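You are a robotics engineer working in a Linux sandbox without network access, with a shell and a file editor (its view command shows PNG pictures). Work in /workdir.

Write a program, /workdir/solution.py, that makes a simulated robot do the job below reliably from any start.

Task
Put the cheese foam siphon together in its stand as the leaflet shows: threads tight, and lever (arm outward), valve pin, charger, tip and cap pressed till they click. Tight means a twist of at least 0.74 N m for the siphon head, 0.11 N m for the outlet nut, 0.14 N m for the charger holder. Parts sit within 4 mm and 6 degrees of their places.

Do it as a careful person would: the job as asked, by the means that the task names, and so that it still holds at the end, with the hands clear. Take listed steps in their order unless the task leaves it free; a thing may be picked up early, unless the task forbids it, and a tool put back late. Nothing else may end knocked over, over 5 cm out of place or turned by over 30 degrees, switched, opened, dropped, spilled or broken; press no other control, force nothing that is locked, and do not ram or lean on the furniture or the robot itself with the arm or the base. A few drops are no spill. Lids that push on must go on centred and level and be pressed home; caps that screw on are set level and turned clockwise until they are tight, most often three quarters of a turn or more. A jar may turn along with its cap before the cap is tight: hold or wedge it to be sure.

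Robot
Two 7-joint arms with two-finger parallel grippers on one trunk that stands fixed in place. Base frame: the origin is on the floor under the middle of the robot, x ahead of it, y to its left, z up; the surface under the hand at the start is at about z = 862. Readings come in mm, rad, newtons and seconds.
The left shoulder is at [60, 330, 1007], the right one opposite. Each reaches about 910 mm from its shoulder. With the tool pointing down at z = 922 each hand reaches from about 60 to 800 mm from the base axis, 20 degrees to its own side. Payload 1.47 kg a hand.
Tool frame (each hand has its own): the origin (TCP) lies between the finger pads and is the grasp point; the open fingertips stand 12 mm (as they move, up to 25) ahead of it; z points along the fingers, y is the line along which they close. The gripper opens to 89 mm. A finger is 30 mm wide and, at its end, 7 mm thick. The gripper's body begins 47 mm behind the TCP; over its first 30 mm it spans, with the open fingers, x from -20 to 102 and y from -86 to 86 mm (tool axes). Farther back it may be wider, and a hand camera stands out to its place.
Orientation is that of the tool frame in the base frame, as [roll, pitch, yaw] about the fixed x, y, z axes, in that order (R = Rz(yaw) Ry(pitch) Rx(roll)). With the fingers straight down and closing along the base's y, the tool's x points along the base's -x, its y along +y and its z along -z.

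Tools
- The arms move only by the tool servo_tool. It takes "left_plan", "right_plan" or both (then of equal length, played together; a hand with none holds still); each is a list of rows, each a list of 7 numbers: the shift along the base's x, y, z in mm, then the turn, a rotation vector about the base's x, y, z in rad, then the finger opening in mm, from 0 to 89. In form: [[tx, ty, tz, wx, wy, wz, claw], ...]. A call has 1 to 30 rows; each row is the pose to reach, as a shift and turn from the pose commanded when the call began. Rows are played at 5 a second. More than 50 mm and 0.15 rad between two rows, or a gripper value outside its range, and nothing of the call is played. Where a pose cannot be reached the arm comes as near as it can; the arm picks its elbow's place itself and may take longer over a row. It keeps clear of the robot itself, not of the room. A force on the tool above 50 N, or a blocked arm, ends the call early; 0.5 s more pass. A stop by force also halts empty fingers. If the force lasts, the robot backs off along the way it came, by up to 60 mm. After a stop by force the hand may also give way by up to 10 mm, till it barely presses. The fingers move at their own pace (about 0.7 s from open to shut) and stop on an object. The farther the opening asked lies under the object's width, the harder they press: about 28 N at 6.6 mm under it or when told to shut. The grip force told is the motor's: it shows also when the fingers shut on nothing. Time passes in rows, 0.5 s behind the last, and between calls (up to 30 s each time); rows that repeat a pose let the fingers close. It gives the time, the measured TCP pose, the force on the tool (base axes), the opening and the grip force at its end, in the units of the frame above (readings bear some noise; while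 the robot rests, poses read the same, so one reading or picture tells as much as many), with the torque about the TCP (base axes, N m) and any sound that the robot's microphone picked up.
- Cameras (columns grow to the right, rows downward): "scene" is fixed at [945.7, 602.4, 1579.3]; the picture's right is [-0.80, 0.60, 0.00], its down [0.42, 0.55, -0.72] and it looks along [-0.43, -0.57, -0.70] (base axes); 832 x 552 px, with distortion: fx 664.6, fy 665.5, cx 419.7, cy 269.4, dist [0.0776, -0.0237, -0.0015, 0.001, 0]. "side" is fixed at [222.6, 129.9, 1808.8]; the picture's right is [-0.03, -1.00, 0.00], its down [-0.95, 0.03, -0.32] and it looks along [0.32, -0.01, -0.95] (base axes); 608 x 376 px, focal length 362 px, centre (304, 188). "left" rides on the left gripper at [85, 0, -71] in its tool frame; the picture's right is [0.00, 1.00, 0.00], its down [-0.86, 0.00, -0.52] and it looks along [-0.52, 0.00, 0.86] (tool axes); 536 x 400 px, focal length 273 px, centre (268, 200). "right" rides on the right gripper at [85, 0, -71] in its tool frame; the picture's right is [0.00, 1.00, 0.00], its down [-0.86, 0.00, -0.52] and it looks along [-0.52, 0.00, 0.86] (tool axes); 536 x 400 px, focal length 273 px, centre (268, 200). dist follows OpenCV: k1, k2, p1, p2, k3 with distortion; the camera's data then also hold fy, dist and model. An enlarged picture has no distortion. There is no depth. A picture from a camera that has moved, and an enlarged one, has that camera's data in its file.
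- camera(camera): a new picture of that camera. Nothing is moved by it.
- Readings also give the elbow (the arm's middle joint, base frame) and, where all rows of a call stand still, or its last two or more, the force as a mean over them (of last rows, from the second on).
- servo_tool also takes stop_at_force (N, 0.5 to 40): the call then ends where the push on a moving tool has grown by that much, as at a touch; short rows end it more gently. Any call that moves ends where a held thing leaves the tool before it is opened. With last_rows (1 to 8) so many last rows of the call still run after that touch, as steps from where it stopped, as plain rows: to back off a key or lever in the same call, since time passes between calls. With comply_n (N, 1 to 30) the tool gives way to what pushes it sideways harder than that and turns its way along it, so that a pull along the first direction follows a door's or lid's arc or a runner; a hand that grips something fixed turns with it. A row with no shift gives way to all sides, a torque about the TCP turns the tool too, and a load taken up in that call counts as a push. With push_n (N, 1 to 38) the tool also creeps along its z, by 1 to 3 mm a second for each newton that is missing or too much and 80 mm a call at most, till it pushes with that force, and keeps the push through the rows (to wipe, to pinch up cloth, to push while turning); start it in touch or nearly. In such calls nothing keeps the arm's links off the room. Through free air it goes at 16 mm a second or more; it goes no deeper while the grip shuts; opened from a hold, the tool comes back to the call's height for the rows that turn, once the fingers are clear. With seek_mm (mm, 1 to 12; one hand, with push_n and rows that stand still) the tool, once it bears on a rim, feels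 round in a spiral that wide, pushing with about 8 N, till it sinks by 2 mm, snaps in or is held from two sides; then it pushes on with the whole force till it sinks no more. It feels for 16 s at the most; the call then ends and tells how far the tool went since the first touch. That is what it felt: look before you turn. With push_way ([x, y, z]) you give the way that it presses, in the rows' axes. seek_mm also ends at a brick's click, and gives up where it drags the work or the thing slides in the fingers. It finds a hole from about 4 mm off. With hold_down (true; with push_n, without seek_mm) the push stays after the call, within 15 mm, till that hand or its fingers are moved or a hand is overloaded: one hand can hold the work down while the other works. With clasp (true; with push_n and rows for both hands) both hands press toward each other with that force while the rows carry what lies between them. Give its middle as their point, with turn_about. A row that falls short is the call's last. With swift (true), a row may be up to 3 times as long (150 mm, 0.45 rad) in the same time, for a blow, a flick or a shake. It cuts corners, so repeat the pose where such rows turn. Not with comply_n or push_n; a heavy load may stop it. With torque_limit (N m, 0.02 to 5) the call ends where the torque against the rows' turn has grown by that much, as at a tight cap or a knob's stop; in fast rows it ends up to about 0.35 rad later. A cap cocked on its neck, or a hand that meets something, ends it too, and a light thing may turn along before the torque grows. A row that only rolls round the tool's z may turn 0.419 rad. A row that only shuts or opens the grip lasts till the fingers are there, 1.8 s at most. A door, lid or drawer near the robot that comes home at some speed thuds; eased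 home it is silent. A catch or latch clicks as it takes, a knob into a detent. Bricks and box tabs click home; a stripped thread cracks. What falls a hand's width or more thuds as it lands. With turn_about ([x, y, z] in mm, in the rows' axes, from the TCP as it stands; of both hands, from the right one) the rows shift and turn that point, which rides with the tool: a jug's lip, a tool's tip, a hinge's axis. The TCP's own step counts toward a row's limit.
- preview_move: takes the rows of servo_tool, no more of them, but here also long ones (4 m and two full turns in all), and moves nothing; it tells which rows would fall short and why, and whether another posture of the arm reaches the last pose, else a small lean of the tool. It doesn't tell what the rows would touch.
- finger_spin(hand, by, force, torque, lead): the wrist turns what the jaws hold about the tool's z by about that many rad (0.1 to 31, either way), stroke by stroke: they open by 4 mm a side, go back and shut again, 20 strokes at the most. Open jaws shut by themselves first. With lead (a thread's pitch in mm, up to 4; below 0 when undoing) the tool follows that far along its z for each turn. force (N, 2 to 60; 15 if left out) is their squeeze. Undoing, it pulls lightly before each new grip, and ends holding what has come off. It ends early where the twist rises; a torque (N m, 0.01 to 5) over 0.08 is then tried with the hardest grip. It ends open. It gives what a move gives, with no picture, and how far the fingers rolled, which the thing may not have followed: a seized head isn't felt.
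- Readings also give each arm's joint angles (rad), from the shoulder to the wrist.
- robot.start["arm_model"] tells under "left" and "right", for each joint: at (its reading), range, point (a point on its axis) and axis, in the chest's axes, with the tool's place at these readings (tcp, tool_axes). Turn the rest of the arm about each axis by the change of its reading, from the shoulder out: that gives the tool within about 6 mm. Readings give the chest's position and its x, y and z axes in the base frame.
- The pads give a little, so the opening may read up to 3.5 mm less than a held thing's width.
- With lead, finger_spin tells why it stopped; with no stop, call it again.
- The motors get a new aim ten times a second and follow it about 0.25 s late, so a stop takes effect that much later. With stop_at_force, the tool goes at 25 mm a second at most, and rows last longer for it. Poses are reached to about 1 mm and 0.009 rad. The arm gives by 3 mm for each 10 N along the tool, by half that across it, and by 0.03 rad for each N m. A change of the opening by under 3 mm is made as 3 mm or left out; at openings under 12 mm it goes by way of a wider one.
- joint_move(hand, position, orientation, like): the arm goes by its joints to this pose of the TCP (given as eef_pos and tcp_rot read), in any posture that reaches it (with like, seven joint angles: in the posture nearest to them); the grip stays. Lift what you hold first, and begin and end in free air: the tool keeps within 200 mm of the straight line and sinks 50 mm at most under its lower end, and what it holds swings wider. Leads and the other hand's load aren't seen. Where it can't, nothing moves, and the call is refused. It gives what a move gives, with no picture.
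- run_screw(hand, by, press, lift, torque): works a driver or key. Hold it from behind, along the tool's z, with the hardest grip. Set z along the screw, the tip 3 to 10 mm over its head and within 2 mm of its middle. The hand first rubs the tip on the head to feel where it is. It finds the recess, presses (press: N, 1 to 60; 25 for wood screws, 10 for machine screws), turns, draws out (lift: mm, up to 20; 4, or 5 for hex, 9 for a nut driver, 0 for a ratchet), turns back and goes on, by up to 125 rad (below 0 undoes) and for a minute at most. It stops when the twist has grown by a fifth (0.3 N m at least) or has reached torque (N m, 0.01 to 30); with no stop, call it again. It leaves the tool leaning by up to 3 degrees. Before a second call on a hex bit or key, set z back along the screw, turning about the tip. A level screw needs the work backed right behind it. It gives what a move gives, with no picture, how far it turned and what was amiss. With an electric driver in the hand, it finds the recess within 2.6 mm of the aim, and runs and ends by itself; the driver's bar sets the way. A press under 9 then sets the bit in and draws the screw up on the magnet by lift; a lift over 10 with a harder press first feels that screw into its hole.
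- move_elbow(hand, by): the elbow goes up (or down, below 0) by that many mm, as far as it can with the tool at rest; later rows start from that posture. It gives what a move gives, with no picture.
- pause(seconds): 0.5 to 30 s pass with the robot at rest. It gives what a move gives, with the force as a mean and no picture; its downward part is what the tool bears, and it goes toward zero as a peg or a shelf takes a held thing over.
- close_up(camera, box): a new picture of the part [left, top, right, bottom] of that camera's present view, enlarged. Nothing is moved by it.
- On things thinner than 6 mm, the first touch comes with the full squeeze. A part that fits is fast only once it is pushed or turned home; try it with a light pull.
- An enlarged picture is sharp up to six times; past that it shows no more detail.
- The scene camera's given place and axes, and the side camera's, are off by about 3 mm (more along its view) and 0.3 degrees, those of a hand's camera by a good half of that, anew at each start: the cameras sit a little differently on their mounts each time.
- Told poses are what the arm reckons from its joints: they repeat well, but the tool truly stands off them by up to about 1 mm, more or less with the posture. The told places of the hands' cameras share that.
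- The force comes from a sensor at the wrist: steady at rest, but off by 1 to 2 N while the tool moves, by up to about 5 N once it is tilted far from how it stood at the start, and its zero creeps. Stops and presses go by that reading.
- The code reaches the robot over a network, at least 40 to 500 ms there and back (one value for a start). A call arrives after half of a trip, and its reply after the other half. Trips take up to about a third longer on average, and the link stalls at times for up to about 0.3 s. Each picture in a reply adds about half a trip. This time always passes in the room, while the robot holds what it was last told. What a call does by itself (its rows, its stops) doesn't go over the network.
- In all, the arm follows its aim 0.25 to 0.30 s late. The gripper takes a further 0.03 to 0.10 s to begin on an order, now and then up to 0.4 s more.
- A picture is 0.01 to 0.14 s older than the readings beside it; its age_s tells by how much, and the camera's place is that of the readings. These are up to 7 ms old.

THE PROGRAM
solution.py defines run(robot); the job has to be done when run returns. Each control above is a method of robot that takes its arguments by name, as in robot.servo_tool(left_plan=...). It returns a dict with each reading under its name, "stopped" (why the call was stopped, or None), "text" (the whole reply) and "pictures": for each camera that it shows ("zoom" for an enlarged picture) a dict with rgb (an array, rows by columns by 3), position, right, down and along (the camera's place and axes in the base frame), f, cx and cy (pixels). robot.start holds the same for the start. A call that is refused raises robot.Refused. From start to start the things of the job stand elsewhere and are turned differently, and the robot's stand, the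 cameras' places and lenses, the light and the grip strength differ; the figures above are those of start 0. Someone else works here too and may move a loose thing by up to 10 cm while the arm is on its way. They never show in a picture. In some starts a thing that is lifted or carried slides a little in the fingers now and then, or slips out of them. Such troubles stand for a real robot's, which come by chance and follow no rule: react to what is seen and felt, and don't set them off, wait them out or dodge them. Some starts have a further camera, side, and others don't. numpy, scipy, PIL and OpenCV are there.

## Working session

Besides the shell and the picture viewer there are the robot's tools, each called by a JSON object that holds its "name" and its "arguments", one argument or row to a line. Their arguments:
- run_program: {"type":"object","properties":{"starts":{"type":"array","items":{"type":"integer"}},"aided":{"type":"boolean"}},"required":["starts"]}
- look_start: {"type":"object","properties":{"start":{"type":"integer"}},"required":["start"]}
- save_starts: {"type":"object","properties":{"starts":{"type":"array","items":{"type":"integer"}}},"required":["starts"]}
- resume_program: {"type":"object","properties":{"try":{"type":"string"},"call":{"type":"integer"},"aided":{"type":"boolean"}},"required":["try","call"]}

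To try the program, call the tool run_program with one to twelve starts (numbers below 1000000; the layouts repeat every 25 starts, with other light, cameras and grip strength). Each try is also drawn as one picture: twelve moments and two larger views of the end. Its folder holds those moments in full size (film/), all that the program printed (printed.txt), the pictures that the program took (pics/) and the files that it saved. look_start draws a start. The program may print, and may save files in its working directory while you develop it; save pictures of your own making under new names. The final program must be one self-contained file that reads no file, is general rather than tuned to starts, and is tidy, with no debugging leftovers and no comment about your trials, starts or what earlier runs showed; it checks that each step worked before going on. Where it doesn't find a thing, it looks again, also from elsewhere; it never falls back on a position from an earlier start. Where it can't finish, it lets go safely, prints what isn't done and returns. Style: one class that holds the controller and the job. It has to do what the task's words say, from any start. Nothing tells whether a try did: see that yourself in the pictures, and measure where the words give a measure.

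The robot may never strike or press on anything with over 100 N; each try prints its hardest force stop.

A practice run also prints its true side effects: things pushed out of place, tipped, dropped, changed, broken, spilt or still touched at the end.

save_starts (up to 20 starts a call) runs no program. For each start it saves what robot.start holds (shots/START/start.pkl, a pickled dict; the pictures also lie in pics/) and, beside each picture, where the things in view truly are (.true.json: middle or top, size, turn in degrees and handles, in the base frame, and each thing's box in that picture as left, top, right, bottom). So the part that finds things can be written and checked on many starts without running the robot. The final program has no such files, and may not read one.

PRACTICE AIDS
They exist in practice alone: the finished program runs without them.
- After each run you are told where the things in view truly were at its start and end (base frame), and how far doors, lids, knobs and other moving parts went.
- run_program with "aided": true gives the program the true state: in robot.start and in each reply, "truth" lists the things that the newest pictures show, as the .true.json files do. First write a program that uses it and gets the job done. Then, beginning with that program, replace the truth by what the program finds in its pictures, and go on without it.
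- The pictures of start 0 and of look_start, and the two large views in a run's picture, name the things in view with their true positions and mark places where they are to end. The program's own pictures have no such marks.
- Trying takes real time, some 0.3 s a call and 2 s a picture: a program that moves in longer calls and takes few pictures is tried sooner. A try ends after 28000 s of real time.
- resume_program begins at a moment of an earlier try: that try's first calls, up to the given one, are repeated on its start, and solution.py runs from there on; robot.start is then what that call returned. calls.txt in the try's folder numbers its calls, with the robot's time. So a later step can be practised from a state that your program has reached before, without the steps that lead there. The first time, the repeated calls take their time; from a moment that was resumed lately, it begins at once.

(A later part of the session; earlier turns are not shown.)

View /workdir/tmp/a.png

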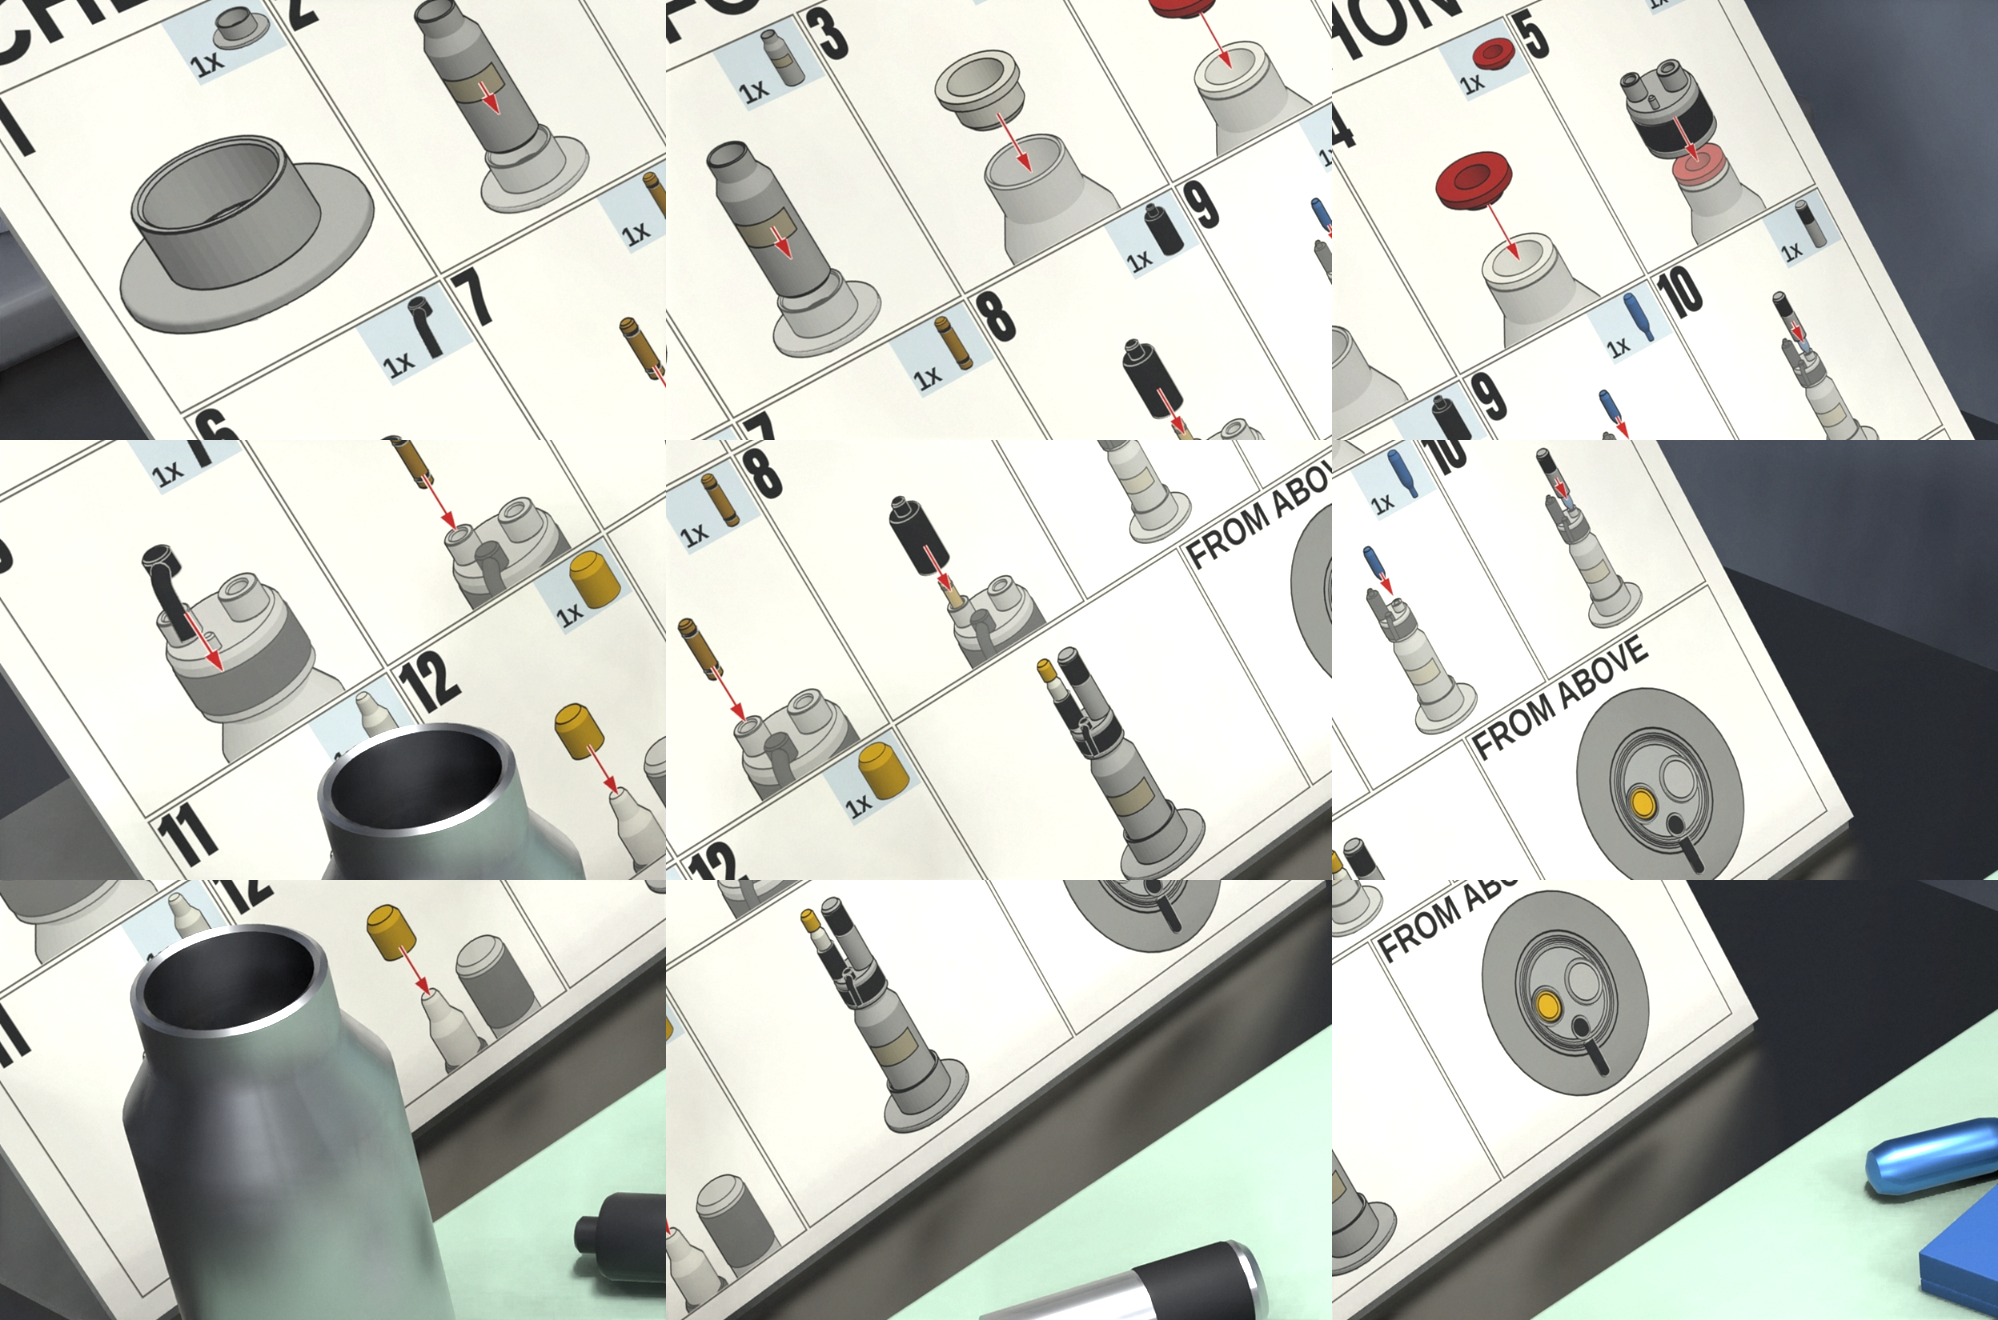

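```bash
mkdir -p /workdir/dev; cd /workdir
cat > dev/lib0.py <<'E'
import numpy as np, cv2, time, pickle
from scipy.spatial.transform import Rotation as Rot
Z=np.array([0,0,1.])
def unit(v):
    v=np.asarray(v,float); return v/np.linalg.norm(v)
def rv(v): return Rot.from_rotvec(v).as_matrix()
def hd(a): return np.array([np.cos(a),np.sin(a),0.])
def tool(az,lean=0.):
    """tool x towards azimuth az; lean>0 swings the fingers towards +x (camera rises)"""
    x=hd(az); z=-Z
    x,z=x*np.cos(lean)+Z*np.sin(lean), z*np.cos(lean)+x*np.sin(lean)
    return np.column_stack([x,np.cross(z,x),z])
CAM=np.array([85,0,-71.])
SH={'left':np.array([60,330,1007.]),'right':np.array([60,-330,1007.])}
class B:
    def __init__(s,robot):
        s.r=robot; s.st={}; s.truth={}; s.up(robot.start)
        s.w={h:(89 if s.st[h+'_gripper_width']>85 else (0 if s.st[h+'_grasp_force']>10 else s.st[h+'_gripper_width'])) for h in SH}
    def up(s,r):
        s.st.update({k:v for k,v in r.items() if k.startswith(('left_','right_','clock'))})
        for t in r.get('truth') or []: s.truth[t['name'].split()[-1]]=t
        s.last=r
        return r
    def call(s,name,show=False,**k):
        t=time.time()
        r=s.up(getattr(s.r,name)(**k))
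        if show or r.get('stopped'): print('##',name,{a:b for a,b in k.items() if not a.endswith('plan')},'real %.1f'%(time.time()-t),list(r['pictures']),'\n',s.brief(r))
        return r
    def brief(s,r):
        return ' | '.join(l for l in r['text'].split('\n') if not l.startswith(('chest','left_elbow','right_elbow','left_joint','right_joint')))
    def pose(s,h): return Rot.from_euler('xyz',s.st[h+'_tcp_rot']).as_matrix(),np.array(s.st[h+'_eef_pos'],float)
    def c(s,n): return np.array(s.truth[n]['centre'],float)
    def axis(s,n):
        return hd(np.radians(s.truth[n]['yaw']-90))
    def az(s,h,p): d=p-SH[h]; return np.arctan2(d[1],d[0])
    def move(s,h,R=None,p=None,w=None,step=40,hold=1,show=False,**k):
        R0,p0=s.pose(h)
        d=np.zeros(3) if p is None else np.asarray(p)-p0
        v=np.zeros(3) if R is None else Rot.from_matrix(R@R0.T).as_rotvec()
        if w is not None: s.w[h]=w
        n=int(max(1,np.ceil(np.linalg.norm(d)/step),np.ceil(np.linalg.norm(v)/0.14)))
        i=0
        while i<n:
            m=min(n-i,30-hold)
            rows=[[*map(float,d*j/n),*map(float,v*j/n),float(s.w[h])] for j in range(1,m+1)]
            i+=m
            if i==n: rows+=[rows[-1]]*hold
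            r=s.call('servo_tool',show,**{h+'_plan':rows},**k)
            if r['stopped']: break
        return r
    def rel(s,h,d,**k): return s.move(h,None,s.pose(h)[1]+np.asarray(d,float),**k)
    def jm(s,h,R,p,like=None,show=False):
        k={} if like is None else {'like':list(map(float,like))}
        return s.call('joint_move',show,hand=h,position=list(map(float,p)),orientation=list(map(float,Rot.from_matrix(R).as_euler('xyz'))),**k)
    def grip(s,h,w,show=False): return s.move(h,w=w,show=show,hold=1)
    def view(s,cam):
        if cam in SH:
            R,p=s.pose(cam)
            return dict(position=p+R@[86.5,0,-70.8],right=R@[0,1,0],down=R@[-.8553,0,-.518],along=R@[-.518,0,.8553],f=272.6,cx=268,cy=200,W=536,H=400)
        if not hasattr(s,'fixed'): s.fixed={}
        if cam not in s.fixed:
            v=dict(s.call('camera',camera=cam)['pictures'][cam]); v['H'],v['W']=v['rgb'].shape[:2]; s.fixed[cam]=v
        return s.fixed[cam]
    def zoom(s,cam,P,rad,name):
        v=s.view(cam); d=np.asarray(P)-v['position']; z=d@v['along']
        u=v['cx']+v['f']*(d@v['right'])/z; w=v['cy']+v['f']*(d@v['down'])/z
        hh=min(max(v['f']*rad*np.linalg.norm(d)/z**2,v['H']/12),v['H']/2); hw=hh*v['W']/v['H']
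        u=np.clip(u,hw,v['W']-hw); w=np.clip(w,hh,v['H']-hh)
        r=s.call('close_up',camera=cam,box=[int(round(x)) for x in (u-hw,w-hh,u+hw,w+hh)])
        p=r['pictures']['zoom']; s.save(p,name); return p
    def snap(s,cam,name):
        p=s.call('camera',camera=cam)['pictures'][cam]; s.save(p,name); return p
    def save(s,p,name):
        s.n=getattr(s,'n',0)+1
        pickle.dump(dict(p,st=dict(s.st),truth=dict(s.truth)),open('v%03d_%s.pkl'%(s.n,name),'wb'))
E
cat > dev/mont.py <<'E'
import sys,glob,pickle,cv2,numpy as np,os
# mont.py out cols width files...
out,cols,W=sys.argv[1],int(sys.argv[2]),int(sys.argv[3])
ims=[]
for f in sys.argv[4:]:
    im=pickle.load(open(f,'rb'))['rgb'][:,:,::-1] if f.endswith('pkl') else cv2.imread(f)
    im=(255*(im/255.)**0.6).astype(np.uint8)
    H=W*400//536; k=min(W/im.shape[1],H/im.shape[0])
    im=cv2.resize(im,None,fx=k,fy=k,interpolation=cv2.INTER_AREA if k<1 else cv2.INTER_CUBIC)[:H,:W]
    t=np.zeros((H,W,3),np.uint8); t[:im.shape[0],:im.shape[1]]=im
    cv2.putText(t,os.path.basename(f)[:-4],(4,16),0,0.5,(0,255,255),1); ims.append(t)
while len(ims)%cols: ims.append(np.zeros_like(ims[0]))
cv2.imwrite(out,np.vstack([np.hstack(ims[i:i+cols]) for i in range(0,len(ims),cols)]),[cv2.IMWRITE_JPEG_QUALITY,88] if out.endswith('jpg') else [])
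E
cat > dev/e1.py <<'E'
def run(robot):
    b=B(robot)
    b.move('left',tool(np.pi*0.5),[350,330,1200],show=True)
    b.move('right',tool(-np.pi*0.5),[350,-250,1200],show=True)
    b.zoom('scene',b.pose('right')[1]+[0,0,70],130,'hand')
    b.move('right',tool(0),[350,-250,1100],show=True)
    b.zoom('scene',b.pose('right')[1]+[0,0,70],130,'hand')
    print(b.st)
    print(robot.preview_move(right_plan=[[100,0,0,0,0,0,80],[600,0,0,0,0,0,80]]))
    h='right'
    for n in ['nut','cap','holder','tip','charger','stand','pin','lever','block']:
        c=b.c(n); R=tool(0)
        b.move(h,R,c+[-75,0,150-71+(40 if n in('stand','block') else 0)])
        b.zoom(h,c,max(b.truth[n]['size'])*0.6,n)
    b.move(h,tool(0),[350,-300,1150])
    h='left'
    b.move(h,tool(0),[400,200,1150])
    for n in ['sieve','gasket']:
        c=b.c(n); R=tool(0.0,-0.5)
        b.move(h,R,c+[0,0,110])
        b.zoom(h,c,max(b.truth[n]['size'])*0.6,n)
    b.rel(h,[0,0,150])
    for n in ['head','bottle']:
        c=b.c(n); c[2]=1040
        b.move(h,tool(0),c+[-75,0,0 if n=='head' else 60])
        b.zoom(h,b.c(n),40 if n=='head' else 60,n)
    b.move(h,tool(0),[300,400,1200])
    for n in b.truth.copy():
        if n!='leaflet': b.zoom('scene',b.c(n),max(b.truth[n]['size'])*0.6,'s_'+n)
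E
cat dev/lib0.py dev/e1.py > solution.py
```

```text
(no output)
```

{"name": "run_program", "arguments": {
  "starts": [4],
  "aided": true
}}

```text
start 4: the program ran to its end; ended at 32 s after 50 calls; force stops 0; side effects: none; picture: runs/003_start4/film.png
truly, at the start (base frame, mm): siphon stand middle [390.0, -50.0, 881.0], turned -90.0 degrees; siphon bottle middle [277.0, 100.0, 934.0], turned 89.0 degrees; neck sieve middle [425.0, 180.0, 871.0], turned 136.0 degrees; head gasket middle [367.0, 109.0, 867.0], turned 169.0 degrees; siphon head middle [257.0, 7.0, 884.0], turned 109.0 degrees; siphon lever middle [520.0, 52.0, 868.0], turned -67.0 degrees; brass valve pin middle [310.0, -23.0, 866.0], turned 170.0 degrees; outlet nut middle [256.0, -269.0, 873.0], turned 179.0 degrees; gas charger middle [513.0, -82.0, 871.0], turned -152.0 degrees; charger holder middle [296.0, -110.0, 875.0], turned 92.0 degrees; foam tip middle [543.0, -188.0, 871.0], turned -111.0 degrees; tip cap middle [373.0, -188.0, 871.0], turned 40.0 degrees; small drying block middle [473.0, -250.0, 878.0], turned -90.0 degrees; leaflet middle [707.0, -65.0, 983.0], turned -91.0 degrees
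truly, at the end (base frame, mm): siphon stand middle [390.0, -50.0, 881.0], turned -90.0 degrees; siphon bottle middle [277.0, 100.0, 934.0], turned 89.0 degrees; neck sieve middle [425.0, 180.0, 871.0], turned 136.0 degrees; head gasket middle [367.0, 109.0, 867.0], turned 169.0 degrees; siphon head middle [257.0, 7.0, 884.0], turned 109.0 degrees; siphon lever middle [520.0, 52.0, 868.0], turned -67.0 degrees; brass valve pin middle [310.0, -23.0, 866.0], turned 170.0 degrees; outlet nut middle [256.0, -269.0, 873.0], turned 179.0 degrees; gas charger middle [513.0, -82.0, 871.0], turned -152.0 degrees; charger holder middle [296.0, -110.0, 875.0], turned 92.0 degrees; foam tip middle [543.0, -188.0, 871.0], turned -111.0 degrees; tip cap middle [373.0, -188.0, 871.0], turned 40.0 degrees; small drying block middle [473.0, -250.0, 878.0], turned -90.0 degrees
 -1.451], 'right_contact_force': [0.2, -0.3, 0.0], 'right_ft_torque': [0.05, 0.03, 0.01], 'right_gripper_width': 88.7, 'right_grasp_force': 0.1, 'right_joint angles': [2.726, -1.4, -0.325, 1.641, -0.935, 2.737, -3.06], 'right_elbow': [322.9, -428.0, 1105.9]}
{'stopped': None, 'text': "right hand would fall short: row 1, 2 (row 1: the arm would meet the robot's body; short by 100.0 mm and 0.0 rad; no clear posture reaches the last pose from here)", 'right hand would fall short': "row 1, 2 (row 1: the arm would meet the robot's body; short by 100.0 mm and 0.0 rad; no clear posture reaches the last pose from here)", 'truth': [{'name': 'siphon stand', 'centre': [390.0, -50.0, 881.0], 'size': [120.0, 120.0, 38.0], 'yaw': -90.0, 'tilt': 0, 'foot_top_z': [862.0, 900.0]}, {'name': 'siphon bottle', 'centre': [277.0, 100.0, 934.0], 'size': [62.0, 62.0, 145.0], 'yaw': 89.0, 'tilt': 0, 'foot_top_z': [862.0, 1007.0]}, {'name':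 'neck sieve', 'centre': [425.0, 180.0, 871.0], 'size': [43.0, 43.0, 18.0], 'yaw': 136.0, 'tilt': 0, 'foot_top_z': [862.0, 880.0]}, {'name': 'head gasket', 'centre': [367.0, 109.0, 867.0], 'size': [43.0, 43.0, 10.0], 'yaw': 169.0, 'tilt': 0, 'foot_top_z': [862.0, 872.0]}, {'name': 'siphon head', 'centre': [257.0, 7.0, 884.0], 'size': [58.0, 58.0, 44.0], 'yaw': 109.0, 'tilt': 0, 'foot_top_z': [862.0, 906.0]}, {'name': 'siphon lever', 'centre': [520.0, 52.0, 868.0], 'size': [14.0, 39.0, 31.0], 'yaw': -67.0, 'tilt': 93, 'foot_top_z': [857.0, 878.0]}, {'name': 'brass valve pin', 'centre': [310.0, -23.0, 866.0], 'size': [8.0, 8.0, 30.0], 'yaw': 170.0, 'tilt': 90, 'foot_top_z': [862.0, 870.0]}, {'name': 'outlet nut', 'centre': [256.0, -269.0, 873.0], 'size': [24.0, 22.0, 44.0], 'yaw': 179.0, 'tilt': 90, 'foot_top_z': [862.0, 884.0]}, {'name': 'gas charger', 'centre': [513.0, -82.0, 871.0], 'size': [18.0, 18.0, 65.0], 'yaw': -152.0, 'tilt': 90, 'foot_top_z': [862.0, 880.0]}, {'name': 'charger holder', 'centre': [296.0, -110.0, 875.0], 'size': [27.0, 27.0, 77.0], 'yaw': 92.0, 'tilt': 90, 'foot_top_z': [862.0, 889.0]}, {'name': 'foam tip', 'centre': [543.0, -188.0, 871.0], 'size': [19.0, 19.0, 33.0], 'yaw': -111.0, 'tilt': 90, 'foot_top_z': [862.0, 881.0]}, {'name': 'tip cap', 'centre': [373.0, -188.0, 871.0], 'size': [18.0, 18.0, 18.0], 'yaw': 40.0, 'tilt': 0, 'foot_top_z': [862.0, 880.0]}, {'name': 'small drying block', 'centre': [473.0, -250.0, 878.0], 'size': [170.0, 58.0, 31.0], 'yaw': -90.0, 'tilt': 0, 'foot_top_z': [862.0, 893.0]}], 'pictures': {}}
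```

```bash
cd /workdir; cut -c1-900 runs/003_start4/printed.txt | head -8; python3 dev/mont.py tmp/a.jpg 5 380 runs/003_start4/v*.pkl
```

```text
## servo_tool {} real 2.6 [] 
 clock: 3.2 | left_eef_pos: [351.0, 318.7, 1199.7] | left_tcp_rot: [-3.14, 0.002, 1.664] | left_contact_force: [0.1, 0.0, -0.1] | left_ft_torque: [0.0, 0.02, 0.0] | left_gripper_width: 88.7 | left_grasp_force: 0.1 | left hand out of reach, approached as far as the arm can: row 12 (row 12: the arm would meet the robot's body; short by 11.0 mm and 0.087 rad) | right_eef_pos: [355.1, -165.6, 1146.4] | right_tcp_rot: [-3.142, 0.0, 3.14] | right_contact_force: [0.2, 0.1, -0.2] | right_ft_torque: [-0.02, 0.03, 0.0] | right_gripper_width: 88.7 | right_grasp_force: 0.1 | left joints allow a turn about the tool's z of: [0.0, -6.283]
## servo_tool {} real 2.5 [] 
 clock: 6.5 | left_eef_pos: [350.8, 319.0, 1200.0] | left_tcp_rot: [-3.14, 0.002, 1.665] | left_contact_force: [0.0, -0.1, 0.0] | left_ft_torque: [0.02, 0.0, 0.0] | left_gripper_width: 88.7 | left_grasp_force: 0.1 | right_eef_pos: [350.1, -249.8, 1199.3] | right_tcp_rot: [-3.14, 0.002, -1.571] | right_contact_force: [0.3, 0.0, -0.1] | right_ft_torque: [-0.01, 0.05, 0.0] | right_gripper_width: 88.7 | right_grasp_force: 0.1 | right joints allow a turn about the tool's z of: [6.283, 0.0]
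## servo_tool {} real 0.9 [] 
 clock: 8.2 | left_eef_pos: [350.7, 319.1, 1200.0] | left_tcp_rot: [-3.14, 0.002, 1.665] | left_contact_force: [-0.1, -0.1, 0.0] | left_ft_torque: [0.03, -0.01, 0.0] | left_gripper_width: 88.7 | left_grasp_force: 0.1 | right_eef_pos: [350.0, -249.9, 1192.4] | right_tcp_rot: [-3.138, 0.002, -1.451] | right_contact_force: [0.2, -0.3, 0.0] | right_ft_torque: [0.05, 0.03, 0.01] | right_gripper_width: 88.7 | right_grasp_force: 0.1 | right hand out of reach, approached as far as the arm can: row 2 (row 2: the arm would meet the robot's body; short by 9.0 mm and 0.14 rad) | right joints allow a turn about the tool's z of: [6.283, 0.0]
{'clock': 8.2, 'left_eef_pos': [350.7, 319.1, 1200.0], 'left_tcp_rot': [-3.14, 0.002, 1.665], 'left_contact_force': [-0.1, -0.1, 0.0], 'left_ft_torque': [0.03, -0.01, 0.0], 'left_gripper_width': 88.7, 'left_grasp_force': 0.1, 'left_joint angles': [2.478, -1.374, -0.325, 1.628, -0.892, 2.728, -3.056], 'left_elbow': [288.9, 488.0, 1113.1], 'right_eef_pos': [350.0, -249.9, 1192.4], 'right_tcp_rot': [-3.138, 0.002, -1.451], 'right_contact_force': [0.2, -0.3, 0.0], 'right_ft_torque': [0.05, 0.03, 0.01], 'right_gripper_width': 88.7, 'right_grasp_force': 0.1, 'right_joint angles': [2.726, -1.4, -0.325, 1.641, -0.935, 2.737, -3.06], 'right_elbow': [322.9, -428.0, 1105.9]}
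{'stopped': None, 'text': "right hand would fall short: row 1, 2 (row 1: the arm would meet the robot's body; short by 100.0 mm and 0.0 rad; no clear posture reaches the last pose from here)", 'right hand would fall short': "row 1, 2 (row 1: the arm would meet the robot's body; short by 100.0 mm and 0.0 rad; no clear posture reaches the last pose from here)", 'truth': [{'name': 'siphon stand', 'centre': [390.0, -50.0, 881.0], 'size': [120.0, 120.0, 38.0], 'yaw': -90.0, 'tilt': 0, 'foot_top_z': [862.0, 900.0]}, {'name': 'siphon bottle', 'centre': [277.0, 100.0, 934.0], 'size': [62.0, 62.0, 145.0], 'yaw': 89.0, 'tilt': 0, 'foot_top_z': [862.0, 1007.0]}, {'name': 'neck sieve', 'centre': [425.0, 180.0, 871.0], 'size': [43.0, 43.0, 18.0], 'yaw': 136.0, 'tilt': 0, 'foot_top_z': [862.0, 880.0]}, {'name': 'head gasket', 'centre': [367.0, 109.0, 867.0], 'size': [43.0, 43.0, 10.0], 'yaw': 169.0, '
```

View /workdir/tmp/a.jpg

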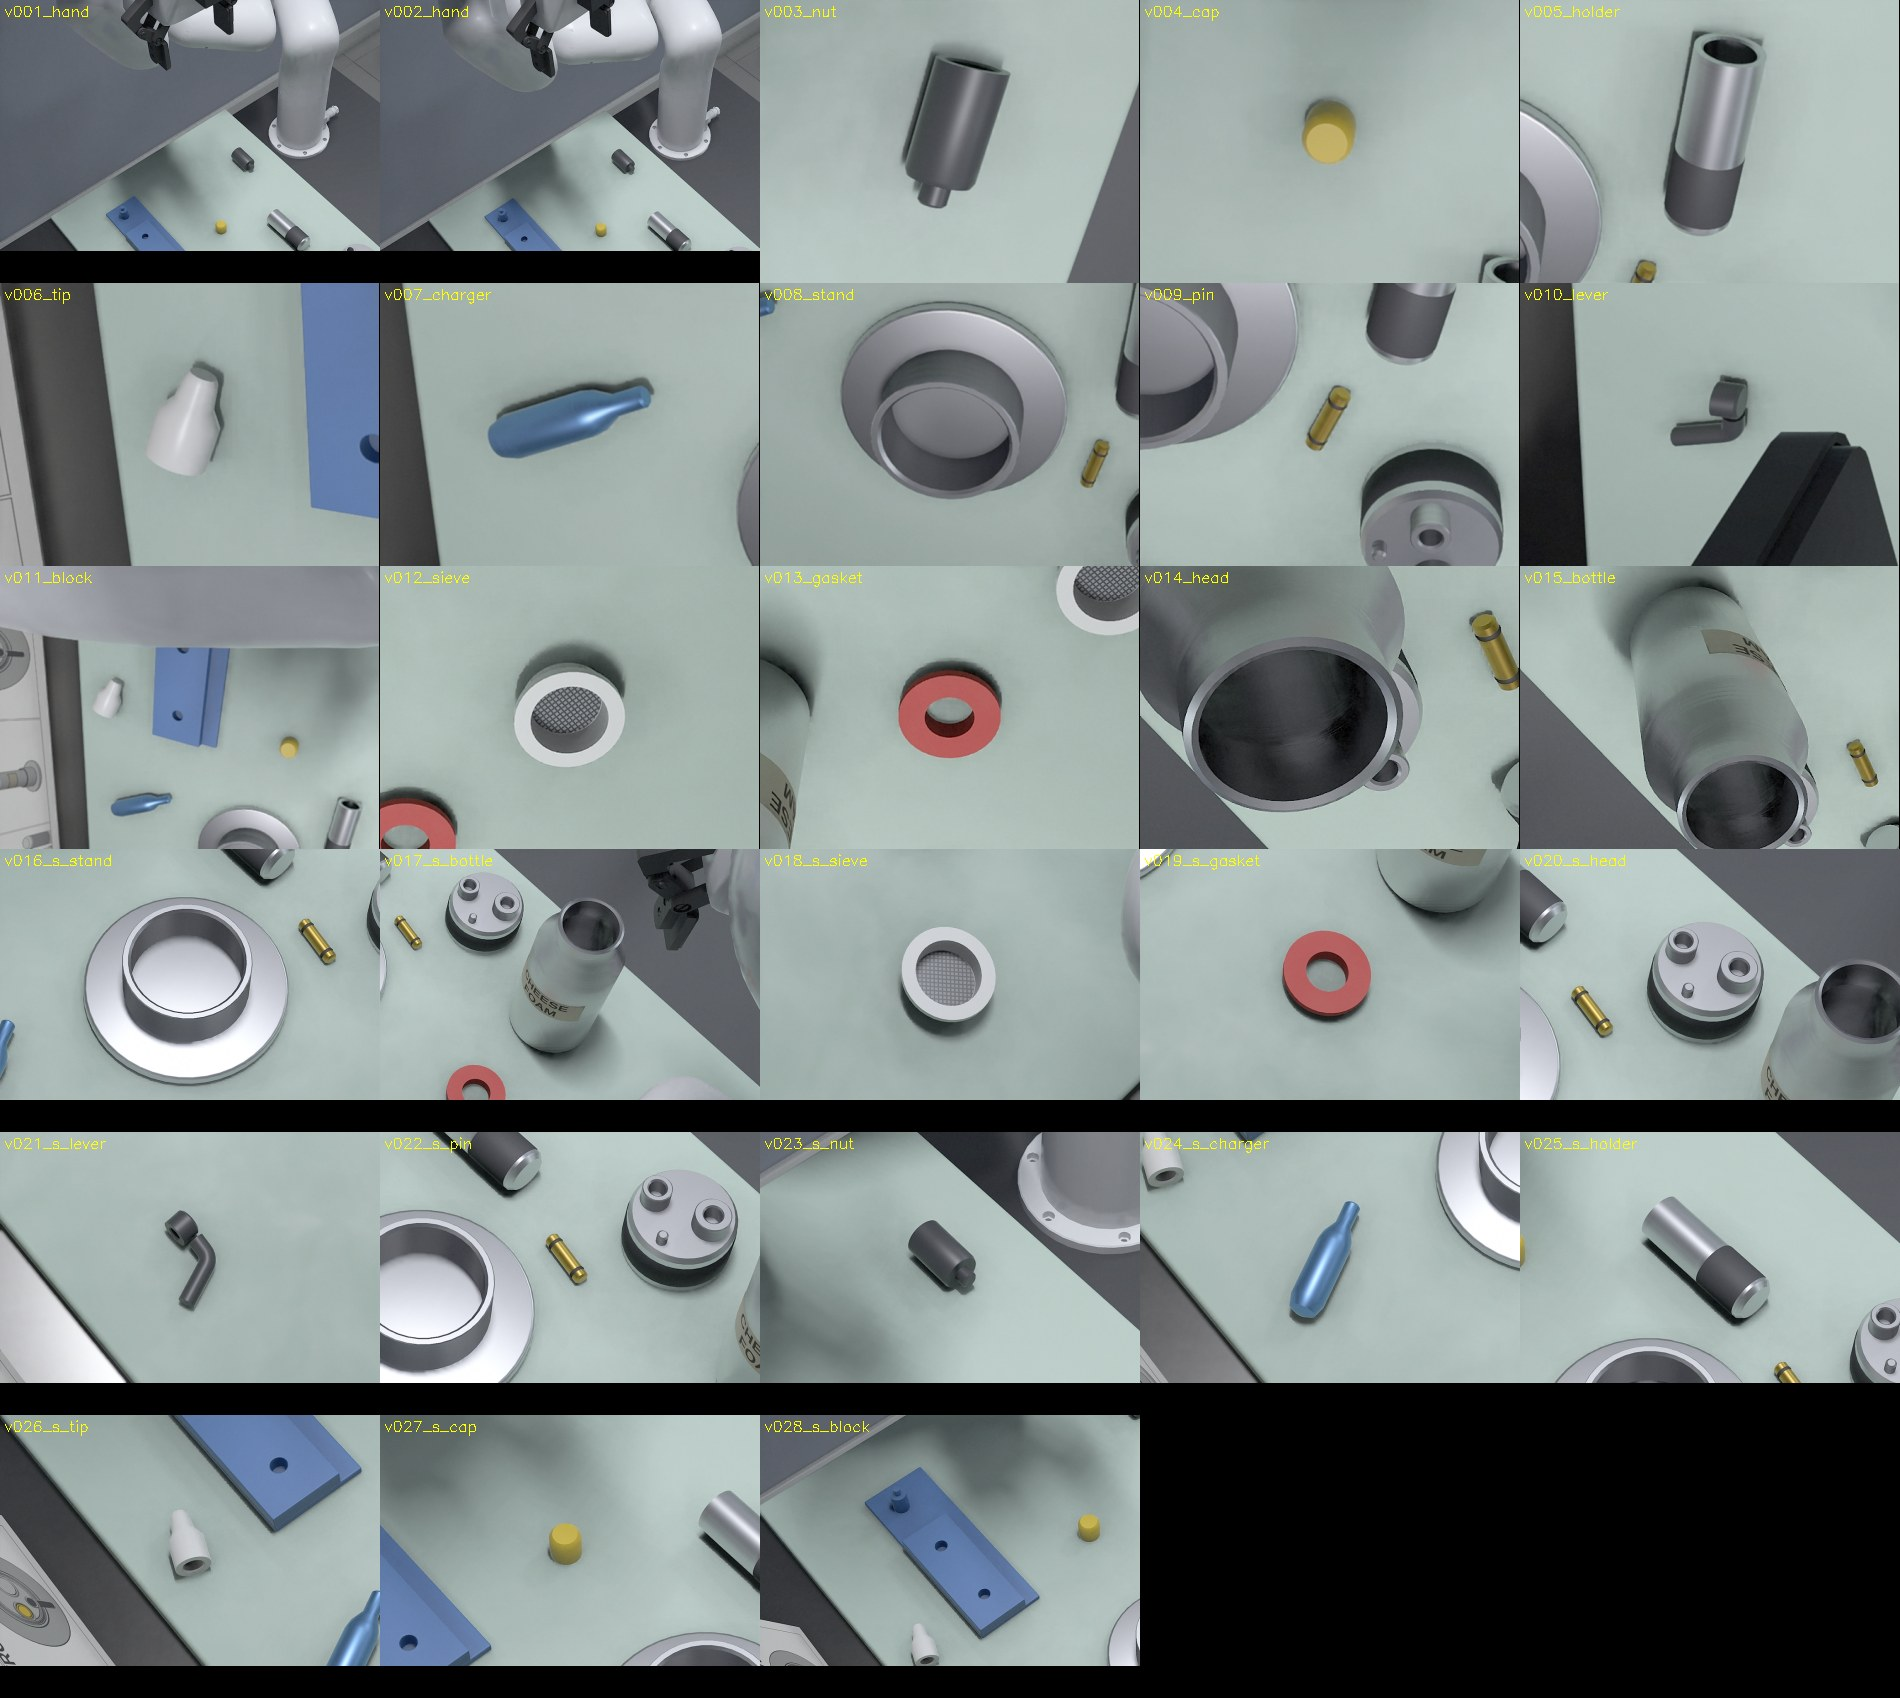

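```bash
cd /workdir; cat >> dev/lib0.py <<'E'

def skew(a): return np.array([[0,-a[2],a[1]],[a[2],0,-a[0]],[-a[1],a[0],0]])
class Kin:
    def __init__(s,m):
        s.at=np.array(m['at']); s.rng=np.array(m['range']); s.P=np.array(m['point'])+[0,0,1007]; s.A=np.array([unit(a) for a in m['axis']])
        s.t=np.array(m['tcp'])+[0,0,1007]; s.R=Rot.from_matrix(np.array(m['tool_axes']).T).as_matrix()
        s.K=[skew(a) for a in s.A]
    def fk(s,q):
        q=np.atleast_2d(q)-s.at; n=len(q)
        R=np.tile(np.eye(3),(n,1,1)); t=np.zeros((n,3)); Ps=[];As=[]
        for i in range(7):
            p=R@s.P[i]+t; Ps.append(p); As.append(R@s.A[i])
            R=R@(np.eye(3)+np.sin(q[:,i])[:,None,None]*s.K[i]+(1-np.cos(q[:,i]))[:,None,None]*(s.K[i]@s.K[i]))
            t=p-R@s.P[i]
        return R@s.R,R@s.t+t,np.stack(Ps,1),np.stack(As,1)
    def ik(s,R,p,q=None,it=40):
        R=np.reshape(R,(-1,3,3)); p=np.reshape(p,(-1,3)); n=len(R)
        sg=np.sign(s.A[0][2])
        if q is None:
            w=p-247*R[:,:,2]-s.P[0]; az=np.arctan2(w[:,1],w[:,0])
            z=R[:,:,2]; x=R[:,:,0]; x=x-((x@-Z)/(1+z@-Z))[:,None]*(z-Z)
            q=np.tile([0,0.,0,1.7,0,1.5,0],(n,1)); q[:,0]=sg*az
            q[:,6]=(sg*(az-np.arctan2(x[:,1],x[:,0]))+np.pi)%(2*np.pi)-np.pi
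        q=np.array(q,float).reshape(-1,7)
        for k in range(it):
            Rc,pc,P,A=s.fk(q)
            e=np.hstack([(p-pc)/300,Rot.from_matrix(R@Rc.transpose(0,2,1)).as_rotvec()])
            J=np.concatenate([np.cross(A,pc[:,None]-P)/300,A],2).transpose(0,2,1)
            g=np.zeros_like(q)
            if k<it-8: g[:,2]=-0.2*q[:,2]
            e2=e-(J@g[...,None])[...,0]
            dq=g+(J.transpose(0,2,1)@np.linalg.solve(J@J.transpose(0,2,1)+1e-3*np.eye(6),e2[...,None]))[...,0]
            q=q+dq/np.maximum(1,np.abs(dq).max(1,keepdims=True)/0.4)
            q[:,:6]=np.clip(q[:,:6],s.rng[:6,0]+.05,s.rng[:6,1]-.05); q[:,3]=np.minimum(q[:,3],2.6)
        q[:,6]=(q[:,6]+np.pi)%(2*np.pi)-np.pi
        return q,np.linalg.norm(e,axis=1)
MODEL=__MODEL__
KIN={h:Kin(MODEL[h]) for h in SH}
def go(s,h,R,p,show=False):
    q,e=KIN[h].ik(R,p)
    if e[0]>0.01: print('IK fail',h,p,e)
    try: r=s.jm(h,R,p,like=q[0],show=show)
    except s.r.Refused as x: print('refused',h,p,x); return None
    if show: print('   q',q[0].round(2),s.st[h+'_joint angles'])
    return r
B.go=go
E
python3 - <<'E'
import pickle
d=pickle.load(open('/workdir/shots/0/start.pkl','rb'))
s=open('/workdir/dev/lib0.py').read().replace('__MODEL__',repr(d['arm_model']))
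open('/workdir/dev/lib0.py','w').write(s)
exec(s)
np.set_printoptions(precision=3,suppress=True,linewidth=150)
for h in SH:
    R,p,P,A=KIN[h].fk(np.zeros(7)); print(R[0],p[0]); print(P[0]); print(A[0])
for s_ in (3,8,13):
    m=pickle.load(open(f'/workdir/shots/{s_}/start.pkl','rb'))['arm_model']
    for h in SH: print(Kin(m[h]).fk(np.zeros(7))[1])
print(KIN['right'].fk([2.726, -1.4, -0.325, 1.641, -0.935, 2.737, -3.06])[1])
t=time.time();print(KIN['right'].ik(tool(0),[400,-100,1000]),KIN['left'].ik(tool(0,.7),[800,100,900]),time.time()-t)
E
cat > dev/e1.py <<'E'
def run(robot):
    b=B(robot)
    b.go('left',tool(0.3),[350,430,1150],show=True)
    b.go('right',tool(0),[350,-150,1050],show=True)
    for a in (0.36*np.pi,0.86*np.pi,-0.14*np.pi):
      b.go('right',tool(a,0),[400,-150,930+30])
      b.zoom('scene',b.pose('right')[1]+[0,0,90],130,'hand')
    h='right'
    def look(h,n,az,el,dist,rad=None,c=None):
        c=b.c(n) if c is None else c
        R=tool(az,-np.radians(90-el)*0.6)
        cam=c+dist*(hd(az)*np.cos(np.radians(el))+Z*np.sin(np.radians(el)))
        p=cam-R@CAM
        if b.go(h,R,p): b.zoom(h,c,rad or max(b.truth[n]['size'])*0.6,n)
    for n in ['nut','cap','holder','tip','charger','stand','block']:
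        d=190 if n in('stand','block') else 150
        a=0
        look(h,n,a,90,d)
        look(h,n,-1.57,55,d+30)
    b.rel(h,[0,0,150])
    b.go(h,tool(0),[350,-300,1100])
    h='left'
    b.go(h,tool(0),[450,200,1100])
    look(h,'lever',0,90,140)
    look(h,'lever',-1.57,55,160)
    look(h,'lever',1.57,55,160)
    look(h,'sieve',-2.5,90,150)
    look(h,'sieve',0,55,170)
    b.rel(h,[0,0,150])
    look(h,'gasket',0,70,280)
    look(h,'head',-1,85,250)
    look(h,'pin',-1,90,260)
    b.go(h,tool(-np.pi/2,1.2),[400,250,1150],show=True)
    b.go('right',tool(0),[400,-150,1100],show=True)
    b.snap('left','gr'); b.zoom('left',[400,-150,1160],100,'gr')
    b.zoom('left',[400,-150,1110],40,'gr')
    b.go('right',tool(np.pi/2),[400,-150,1100])
    b.snap('left','gr'); b.zoom('left',[400,-150,1160],100,'gr')
    for w in (60,40,20,0):
        b.grip('right',w,show=True); b.zoom('left',[400,-150,1125],50,'gr%d'%w)
E
cat dev/lib0.py dev/e1.py > solution.py
```

```text
[[-1. -0. -0.]
 [ 0. -1. -0.]
 [-0. -0.  1.]] [ -41.171  330.01  1889.176]
[[  60.     330.    1007.   ]
 [  60.     330.    1007.   ]
 [  60.053  329.984 1300.017]
 [ 112.544  330.    1299.959]
 [  34.976  330.044 1642.365]
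 [  34.976  330.044 1642.365]
 [ -41.105  330.02  1739.376]]
[[ 0.  0. -1.]
 [ 0.  1.  0.]
 [ 0.  0. -1.]
 [ 0.  1.  0.]
 [ 0. -0. -1.]
 [ 0.  1.  0.]
 [ 0.  0. -1.]]
[[-1. -0.  0.]
 [ 0. -1. -0.]
 [ 0. -0.  1.]] [ -41.038 -330.028 1889.305]
[[  60.    -330.    1007.   ]
 [  60.    -330.    1007.   ]
 [  60.014 -330.022 1299.974]
 [ 112.498 -329.997 1299.956]
 [  34.98  -330.035 1642.489]
 [  34.98  -330.035 1642.489]
 [ -41.026 -330.011 1739.505]]
[[ 0.  0.  1.]
 [ 0.  1.  0.]
 [ 0. -0.  1.]
 [ 0.  1.  0.]
 [ 0.  0.  1.]
 [ 0.  1.  0.]
 [ 0. -0.  1.]]
[[ -41.046  329.978 1889.22 ]]
[[ -41.139 -330.065 1889.292]]
[[ -40.912  329.981 1889.319]]
[[ -41.024 -330.001 1889.264]]
[[ -41.132  330.094 1889.299]]
[[ -41.145 -330.08  1889.379]]
[[ 349.91  -250.264 1192.302]]
(array([[ 0.595, -0.218,  0.   ,  2.176, -0.   ,  1.183,  0.595]]), array([0.])) (array([[ 0.344,  0.765, -0.042,  1.402, -0.542,  0.349,  0.777]]), array([0.])) 0.02285313606262207
```

{"name": "run_program", "arguments": {
  "starts": [4],
  "aided": true
}}

```text
start 4: the program ran to its end; ended at 100 s after 73 calls; force stops 0; side effects: none; picture: runs/004_start4/film.png
truly, at the start (base frame, mm): siphon stand middle [390.0, -50.0, 881.0], turned -90.0 degrees; siphon bottle middle [277.0, 100.0, 934.0], turned 89.0 degrees; neck sieve middle [425.0, 180.0, 871.0], turned 136.0 degrees; head gasket middle [367.0, 109.0, 867.0], turned 169.0 degrees; siphon head middle [257.0, 7.0, 884.0], turned 109.0 degrees; siphon lever middle [520.0, 52.0, 868.0], turned -67.0 degrees; brass valve pin middle [310.0, -23.0, 866.0], turned 170.0 degrees; outlet nut middle [256.0, -269.0, 873.0], turned 179.0 degrees; gas charger middle [513.0, -82.0, 871.0], turned -152.0 degrees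; charger holder middle [296.0, -110.0, 875.0], turned 92.0 degrees; foam tip middle [543.0, -188.0, 871.0], turned -111.0 degrees; tip cap middle [373.0, -188.0, 871.0], turned 40.0 degrees; small drying block middle [473.0, -250.0, 878.0], turned -90.0 degrees; leaflet middle [707.0, -65.0, 983.0], turned -91.0 degrees
truly, at the end (base frame, mm): siphon stand middle [390.0, -50.0, 881.0], turned -90.0 degrees; siphon bottle middle [277.0, 100.0, 934.0], turned 89.0 degrees; neck sieve middle [425.0, 180.0, 871.0], turned 136.0 degrees; head gasket middle [367.0, 109.0, 867.0], turned 169.0 degrees; siphon head middle [257.0, 7.0, 884.0], turned 109.0 degrees; siphon lever middle [520.0, 52.0, 868.0], turned -67.0 degrees; brass valve pin middle [310.0, -23.0, 866.0], turned 170.0 degrees; outlet nut middle [256.0, -269.0, 873.0], turned 179.0 degrees; gas charger middle [513.0, -82.0, 871.0], turned -152.0 degrees; charger holder middle [296.0, -110.0, 875.0], turned 92.0 degrees; foam tip middle [543.0, -188.0, 871.0], turned -111.0 degrees; tip cap middle [373.0, -188.0, 871.0], turned 40.0 degrees; small drying block middle [473.0, -250.0, 878.0], turned -90.0 degrees; leaflet middle [707.0, -65.0, 983.0], turned -91.0 degrees
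.    1.48  0.49] [0.482, -0.312, 0.005, 1.979, 0.002, 1.473, 0.485]
## servo_tool {} real 1.0 [] 
 clock: 95.1 | left_eef_pos: [399.7, 249.5, 1149.7] | left_tcp_rot: [3.138, -1.199, -1.569] | left_contact_force: [0.4, 1.0, -0.2] | left_mean force: [0.4, 0.97, -0.15] | left_ft_torque: [-0.06, -0.01, -0.09] | left_gripper_width: 88.7 | left_grasp_force: 0.2 | right_eef_pos: [400.4, -150.3, 1099.7] | right_tcp_rot: [3.141, -0.002, 1.567] | right_contact_force: [0.0, 0.0, -0.4] | right_mean force: [0.01, 0.08, -0.38] | right_ft_torque: [0.0, 0.01, 0.0] | right_gripper_width: 60.0 | right_grasp_force: 0.0 | right joints allow a turn about the tool's z of: [4.363, -2.094]
## servo_tool {} real 1.1 [] 
 clock: 96.7 | left_eef_pos: [399.7, 249.5, 1149.7] | left_tcp_rot: [3.138, -1.199, -1.569] | left_contact_force: [0.4, 0.9, -0.1] | left_mean force: [0.41, 0.98, -0.14] | left_ft_torque: [-0.05, 0.0, -0.08] | left_gripper_width: 88.7 | left_grasp_force: 0.0 | right_eef_pos: [400.4, -150.3, 1099.7] | right_tcp_rot: [3.141, -0.002, 1.567] | right_contact_force: [0.0, 0.0, -0.4] | right_mean force: [0.0, 0.02, -0.36] | right_ft_torque: [-0.01, 0.0, 0.0] | right_gripper_width: 40.0 | right_grasp_force: 0.1 | right joints allow a turn about the tool's z of: [4.363, -2.094]
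## servo_tool {} real 1.0 [] 
 clock: 98.2 | left_eef_pos: [399.7, 249.5, 1149.7] | left_tcp_rot: [3.138, -1.199, -1.569] | left_contact_force: [0.4, 1.0, -0.2] | left_mean force: [0.41, 0.98, -0.15] | left_ft_torque: [-0.06, -0.01, -0.08] | left_gripper_width: 88.7 | left_grasp_force: 0.1 | right_eef_pos: [400.4, -150.3, 1099.7] | right_tcp_rot: [3.141, -0.002, 1.567] | right_contact_force: [0.0, -0.1, -0.3] | right_mean force: [-0.03, -0.01, -0.33] | right_ft_torque: [0.01, 0.0, 0.0] | right_gripper_width: 20.1 | right_grasp_force: 0.1 | right joints allow a turn about the tool's z of: [4.363, -2.094]
## servo_tool {} real 1.1 [] 
 clock: 99.8 | left_eef_pos: [399.7, 249.5, 1149.7] | left_tcp_rot: [3.138, -1.199, -1.569] | left_contact_force: [0.4, 1.0, -0.2] | left_mean force: [0.4, 0.98, -0.14] | left_ft_torque: [-0.06, -0.01, -0.08] | left_gripper_width: 88.7 | left_grasp_force: 0.2 | right_eef_pos: [400.4, -150.3, 1099.7] | right_tcp_rot: [3.141, -0.002, 1.567] | right_contact_force: [0.0, 0.0, -0.3] | right_mean force: [-0.04, -0.01, -0.31] | right_ft_torque: [0.0, 0.0, 0.0] | right_gripper_width: 0.0 | right_grasp_force: 22.4 | right joints allow a turn about the tool's z of: [4.363, -2.094]
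```

```bash
cd /workdir; grep -v "^ clock" runs/004_start4/printed.txt | cut -c1-330 ; python3 dev/mont.py tmp/a.jpg 5 380 runs/004_start4/v00[4-9]*.pkl runs/004_start4/v01*.pkl runs/004_start4/v02[0-5]*.pkl;  python3 dev/mont.py tmp/b.jpg 4 470 runs/004_start4/v*hand.pkl runs/004_start4/v*_gr*.pkl
```

```text
## joint_move {'hand': 'left', 'position': [350.0, 430.0, 1150.0], 'orientation': [3.141592653589793, 0.0, 0.30000000000000004], 'like': [-0.332071001586365, -0.5295230017552294, -3.2592744593116692e-06, 2.003103547943814, 4.9395165889210616e-05, 1.6680826709493395, -0.03207366659405286]} real 3.0 [] 
   q [-0.33 -0.53 -0.    2.    0.    1.67 -0.03] [-0.318, -0.527, -0.01, 2.0, -0.005, 1.67, -0.024]
## joint_move {'hand': 'right', 'position': [350.0, -150.0, 1050.0], 'orientation': [3.141592653589793, 0.0, 0.0], 'like': [0.555651136038755, -0.47001694598384725, 1.2460224413669497e-05, 2.2495855357209287, -1.241266996057347e-05, 1.361907114093141, 0.5556381190352684]} real 3.3 [] 
   q [ 0.56 -0.47  0.    2.25 -0.    1.36  0.56] [0.511, -0.471, 0.037, 2.251, 0.016, 1.361, 0.541]
IK fail right [ 171. -269.  952.] [0.6026498]
IK fail right [ 255.99876195 -267.44529837  984.6244334 ] [0.32658964]
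IK fail right [ 288. -188.  950.] [0.1981906]
IK fail right [ 211. -110.  954.] [0.18592977]
IK fail right [ 295.99876195 -108.44529837  986.6244334 ] [0.12934191]
## joint_move {'hand': 'left', 'position': [400.0, 250.0, 1150.0], 'orientation': [-3.1415926535897927, -1.2, -1.570796326794897], 'like': [-0.4631070743181505, -0.3285428171350918, -0.0035663558286077386, 2.206298023792803, 1.053974065909936, 1.8648324208017553, -2.0447380676025877]} real 2.6 [] 
   q [-0.46 -0.33 -0.    2.21  1.05  1.86 -2.04] [-0.48, -0.33, 0.01, 2.206, 1.056, 1.869, -2.046]
## joint_move {'hand': 'right', 'position': [400.0, -150.0, 1100.0], 'orientation': [3.141592653589793, 0.0, 0.0], 'like': [0.48704897593260216, -0.310937502514073, 7.80990520403796e-06, 1.9762751981057032, -1.2262155967226509e-05, 1.4761380080145445, 0.4870272877178019]} real 1.2 [] 
   q [ 0.49 -0.31  0.    1.98 -0.    1.48  0.49] [0.482, -0.312, 0.005, 1.979, 0.002, 1.473, 0.485]
## servo_tool {} real 1.0 [] 
## servo_tool {} real 1.1 [] 
## servo_tool {} real 1.0 [] 
## servo_tool {} real 1.1 [] 
```

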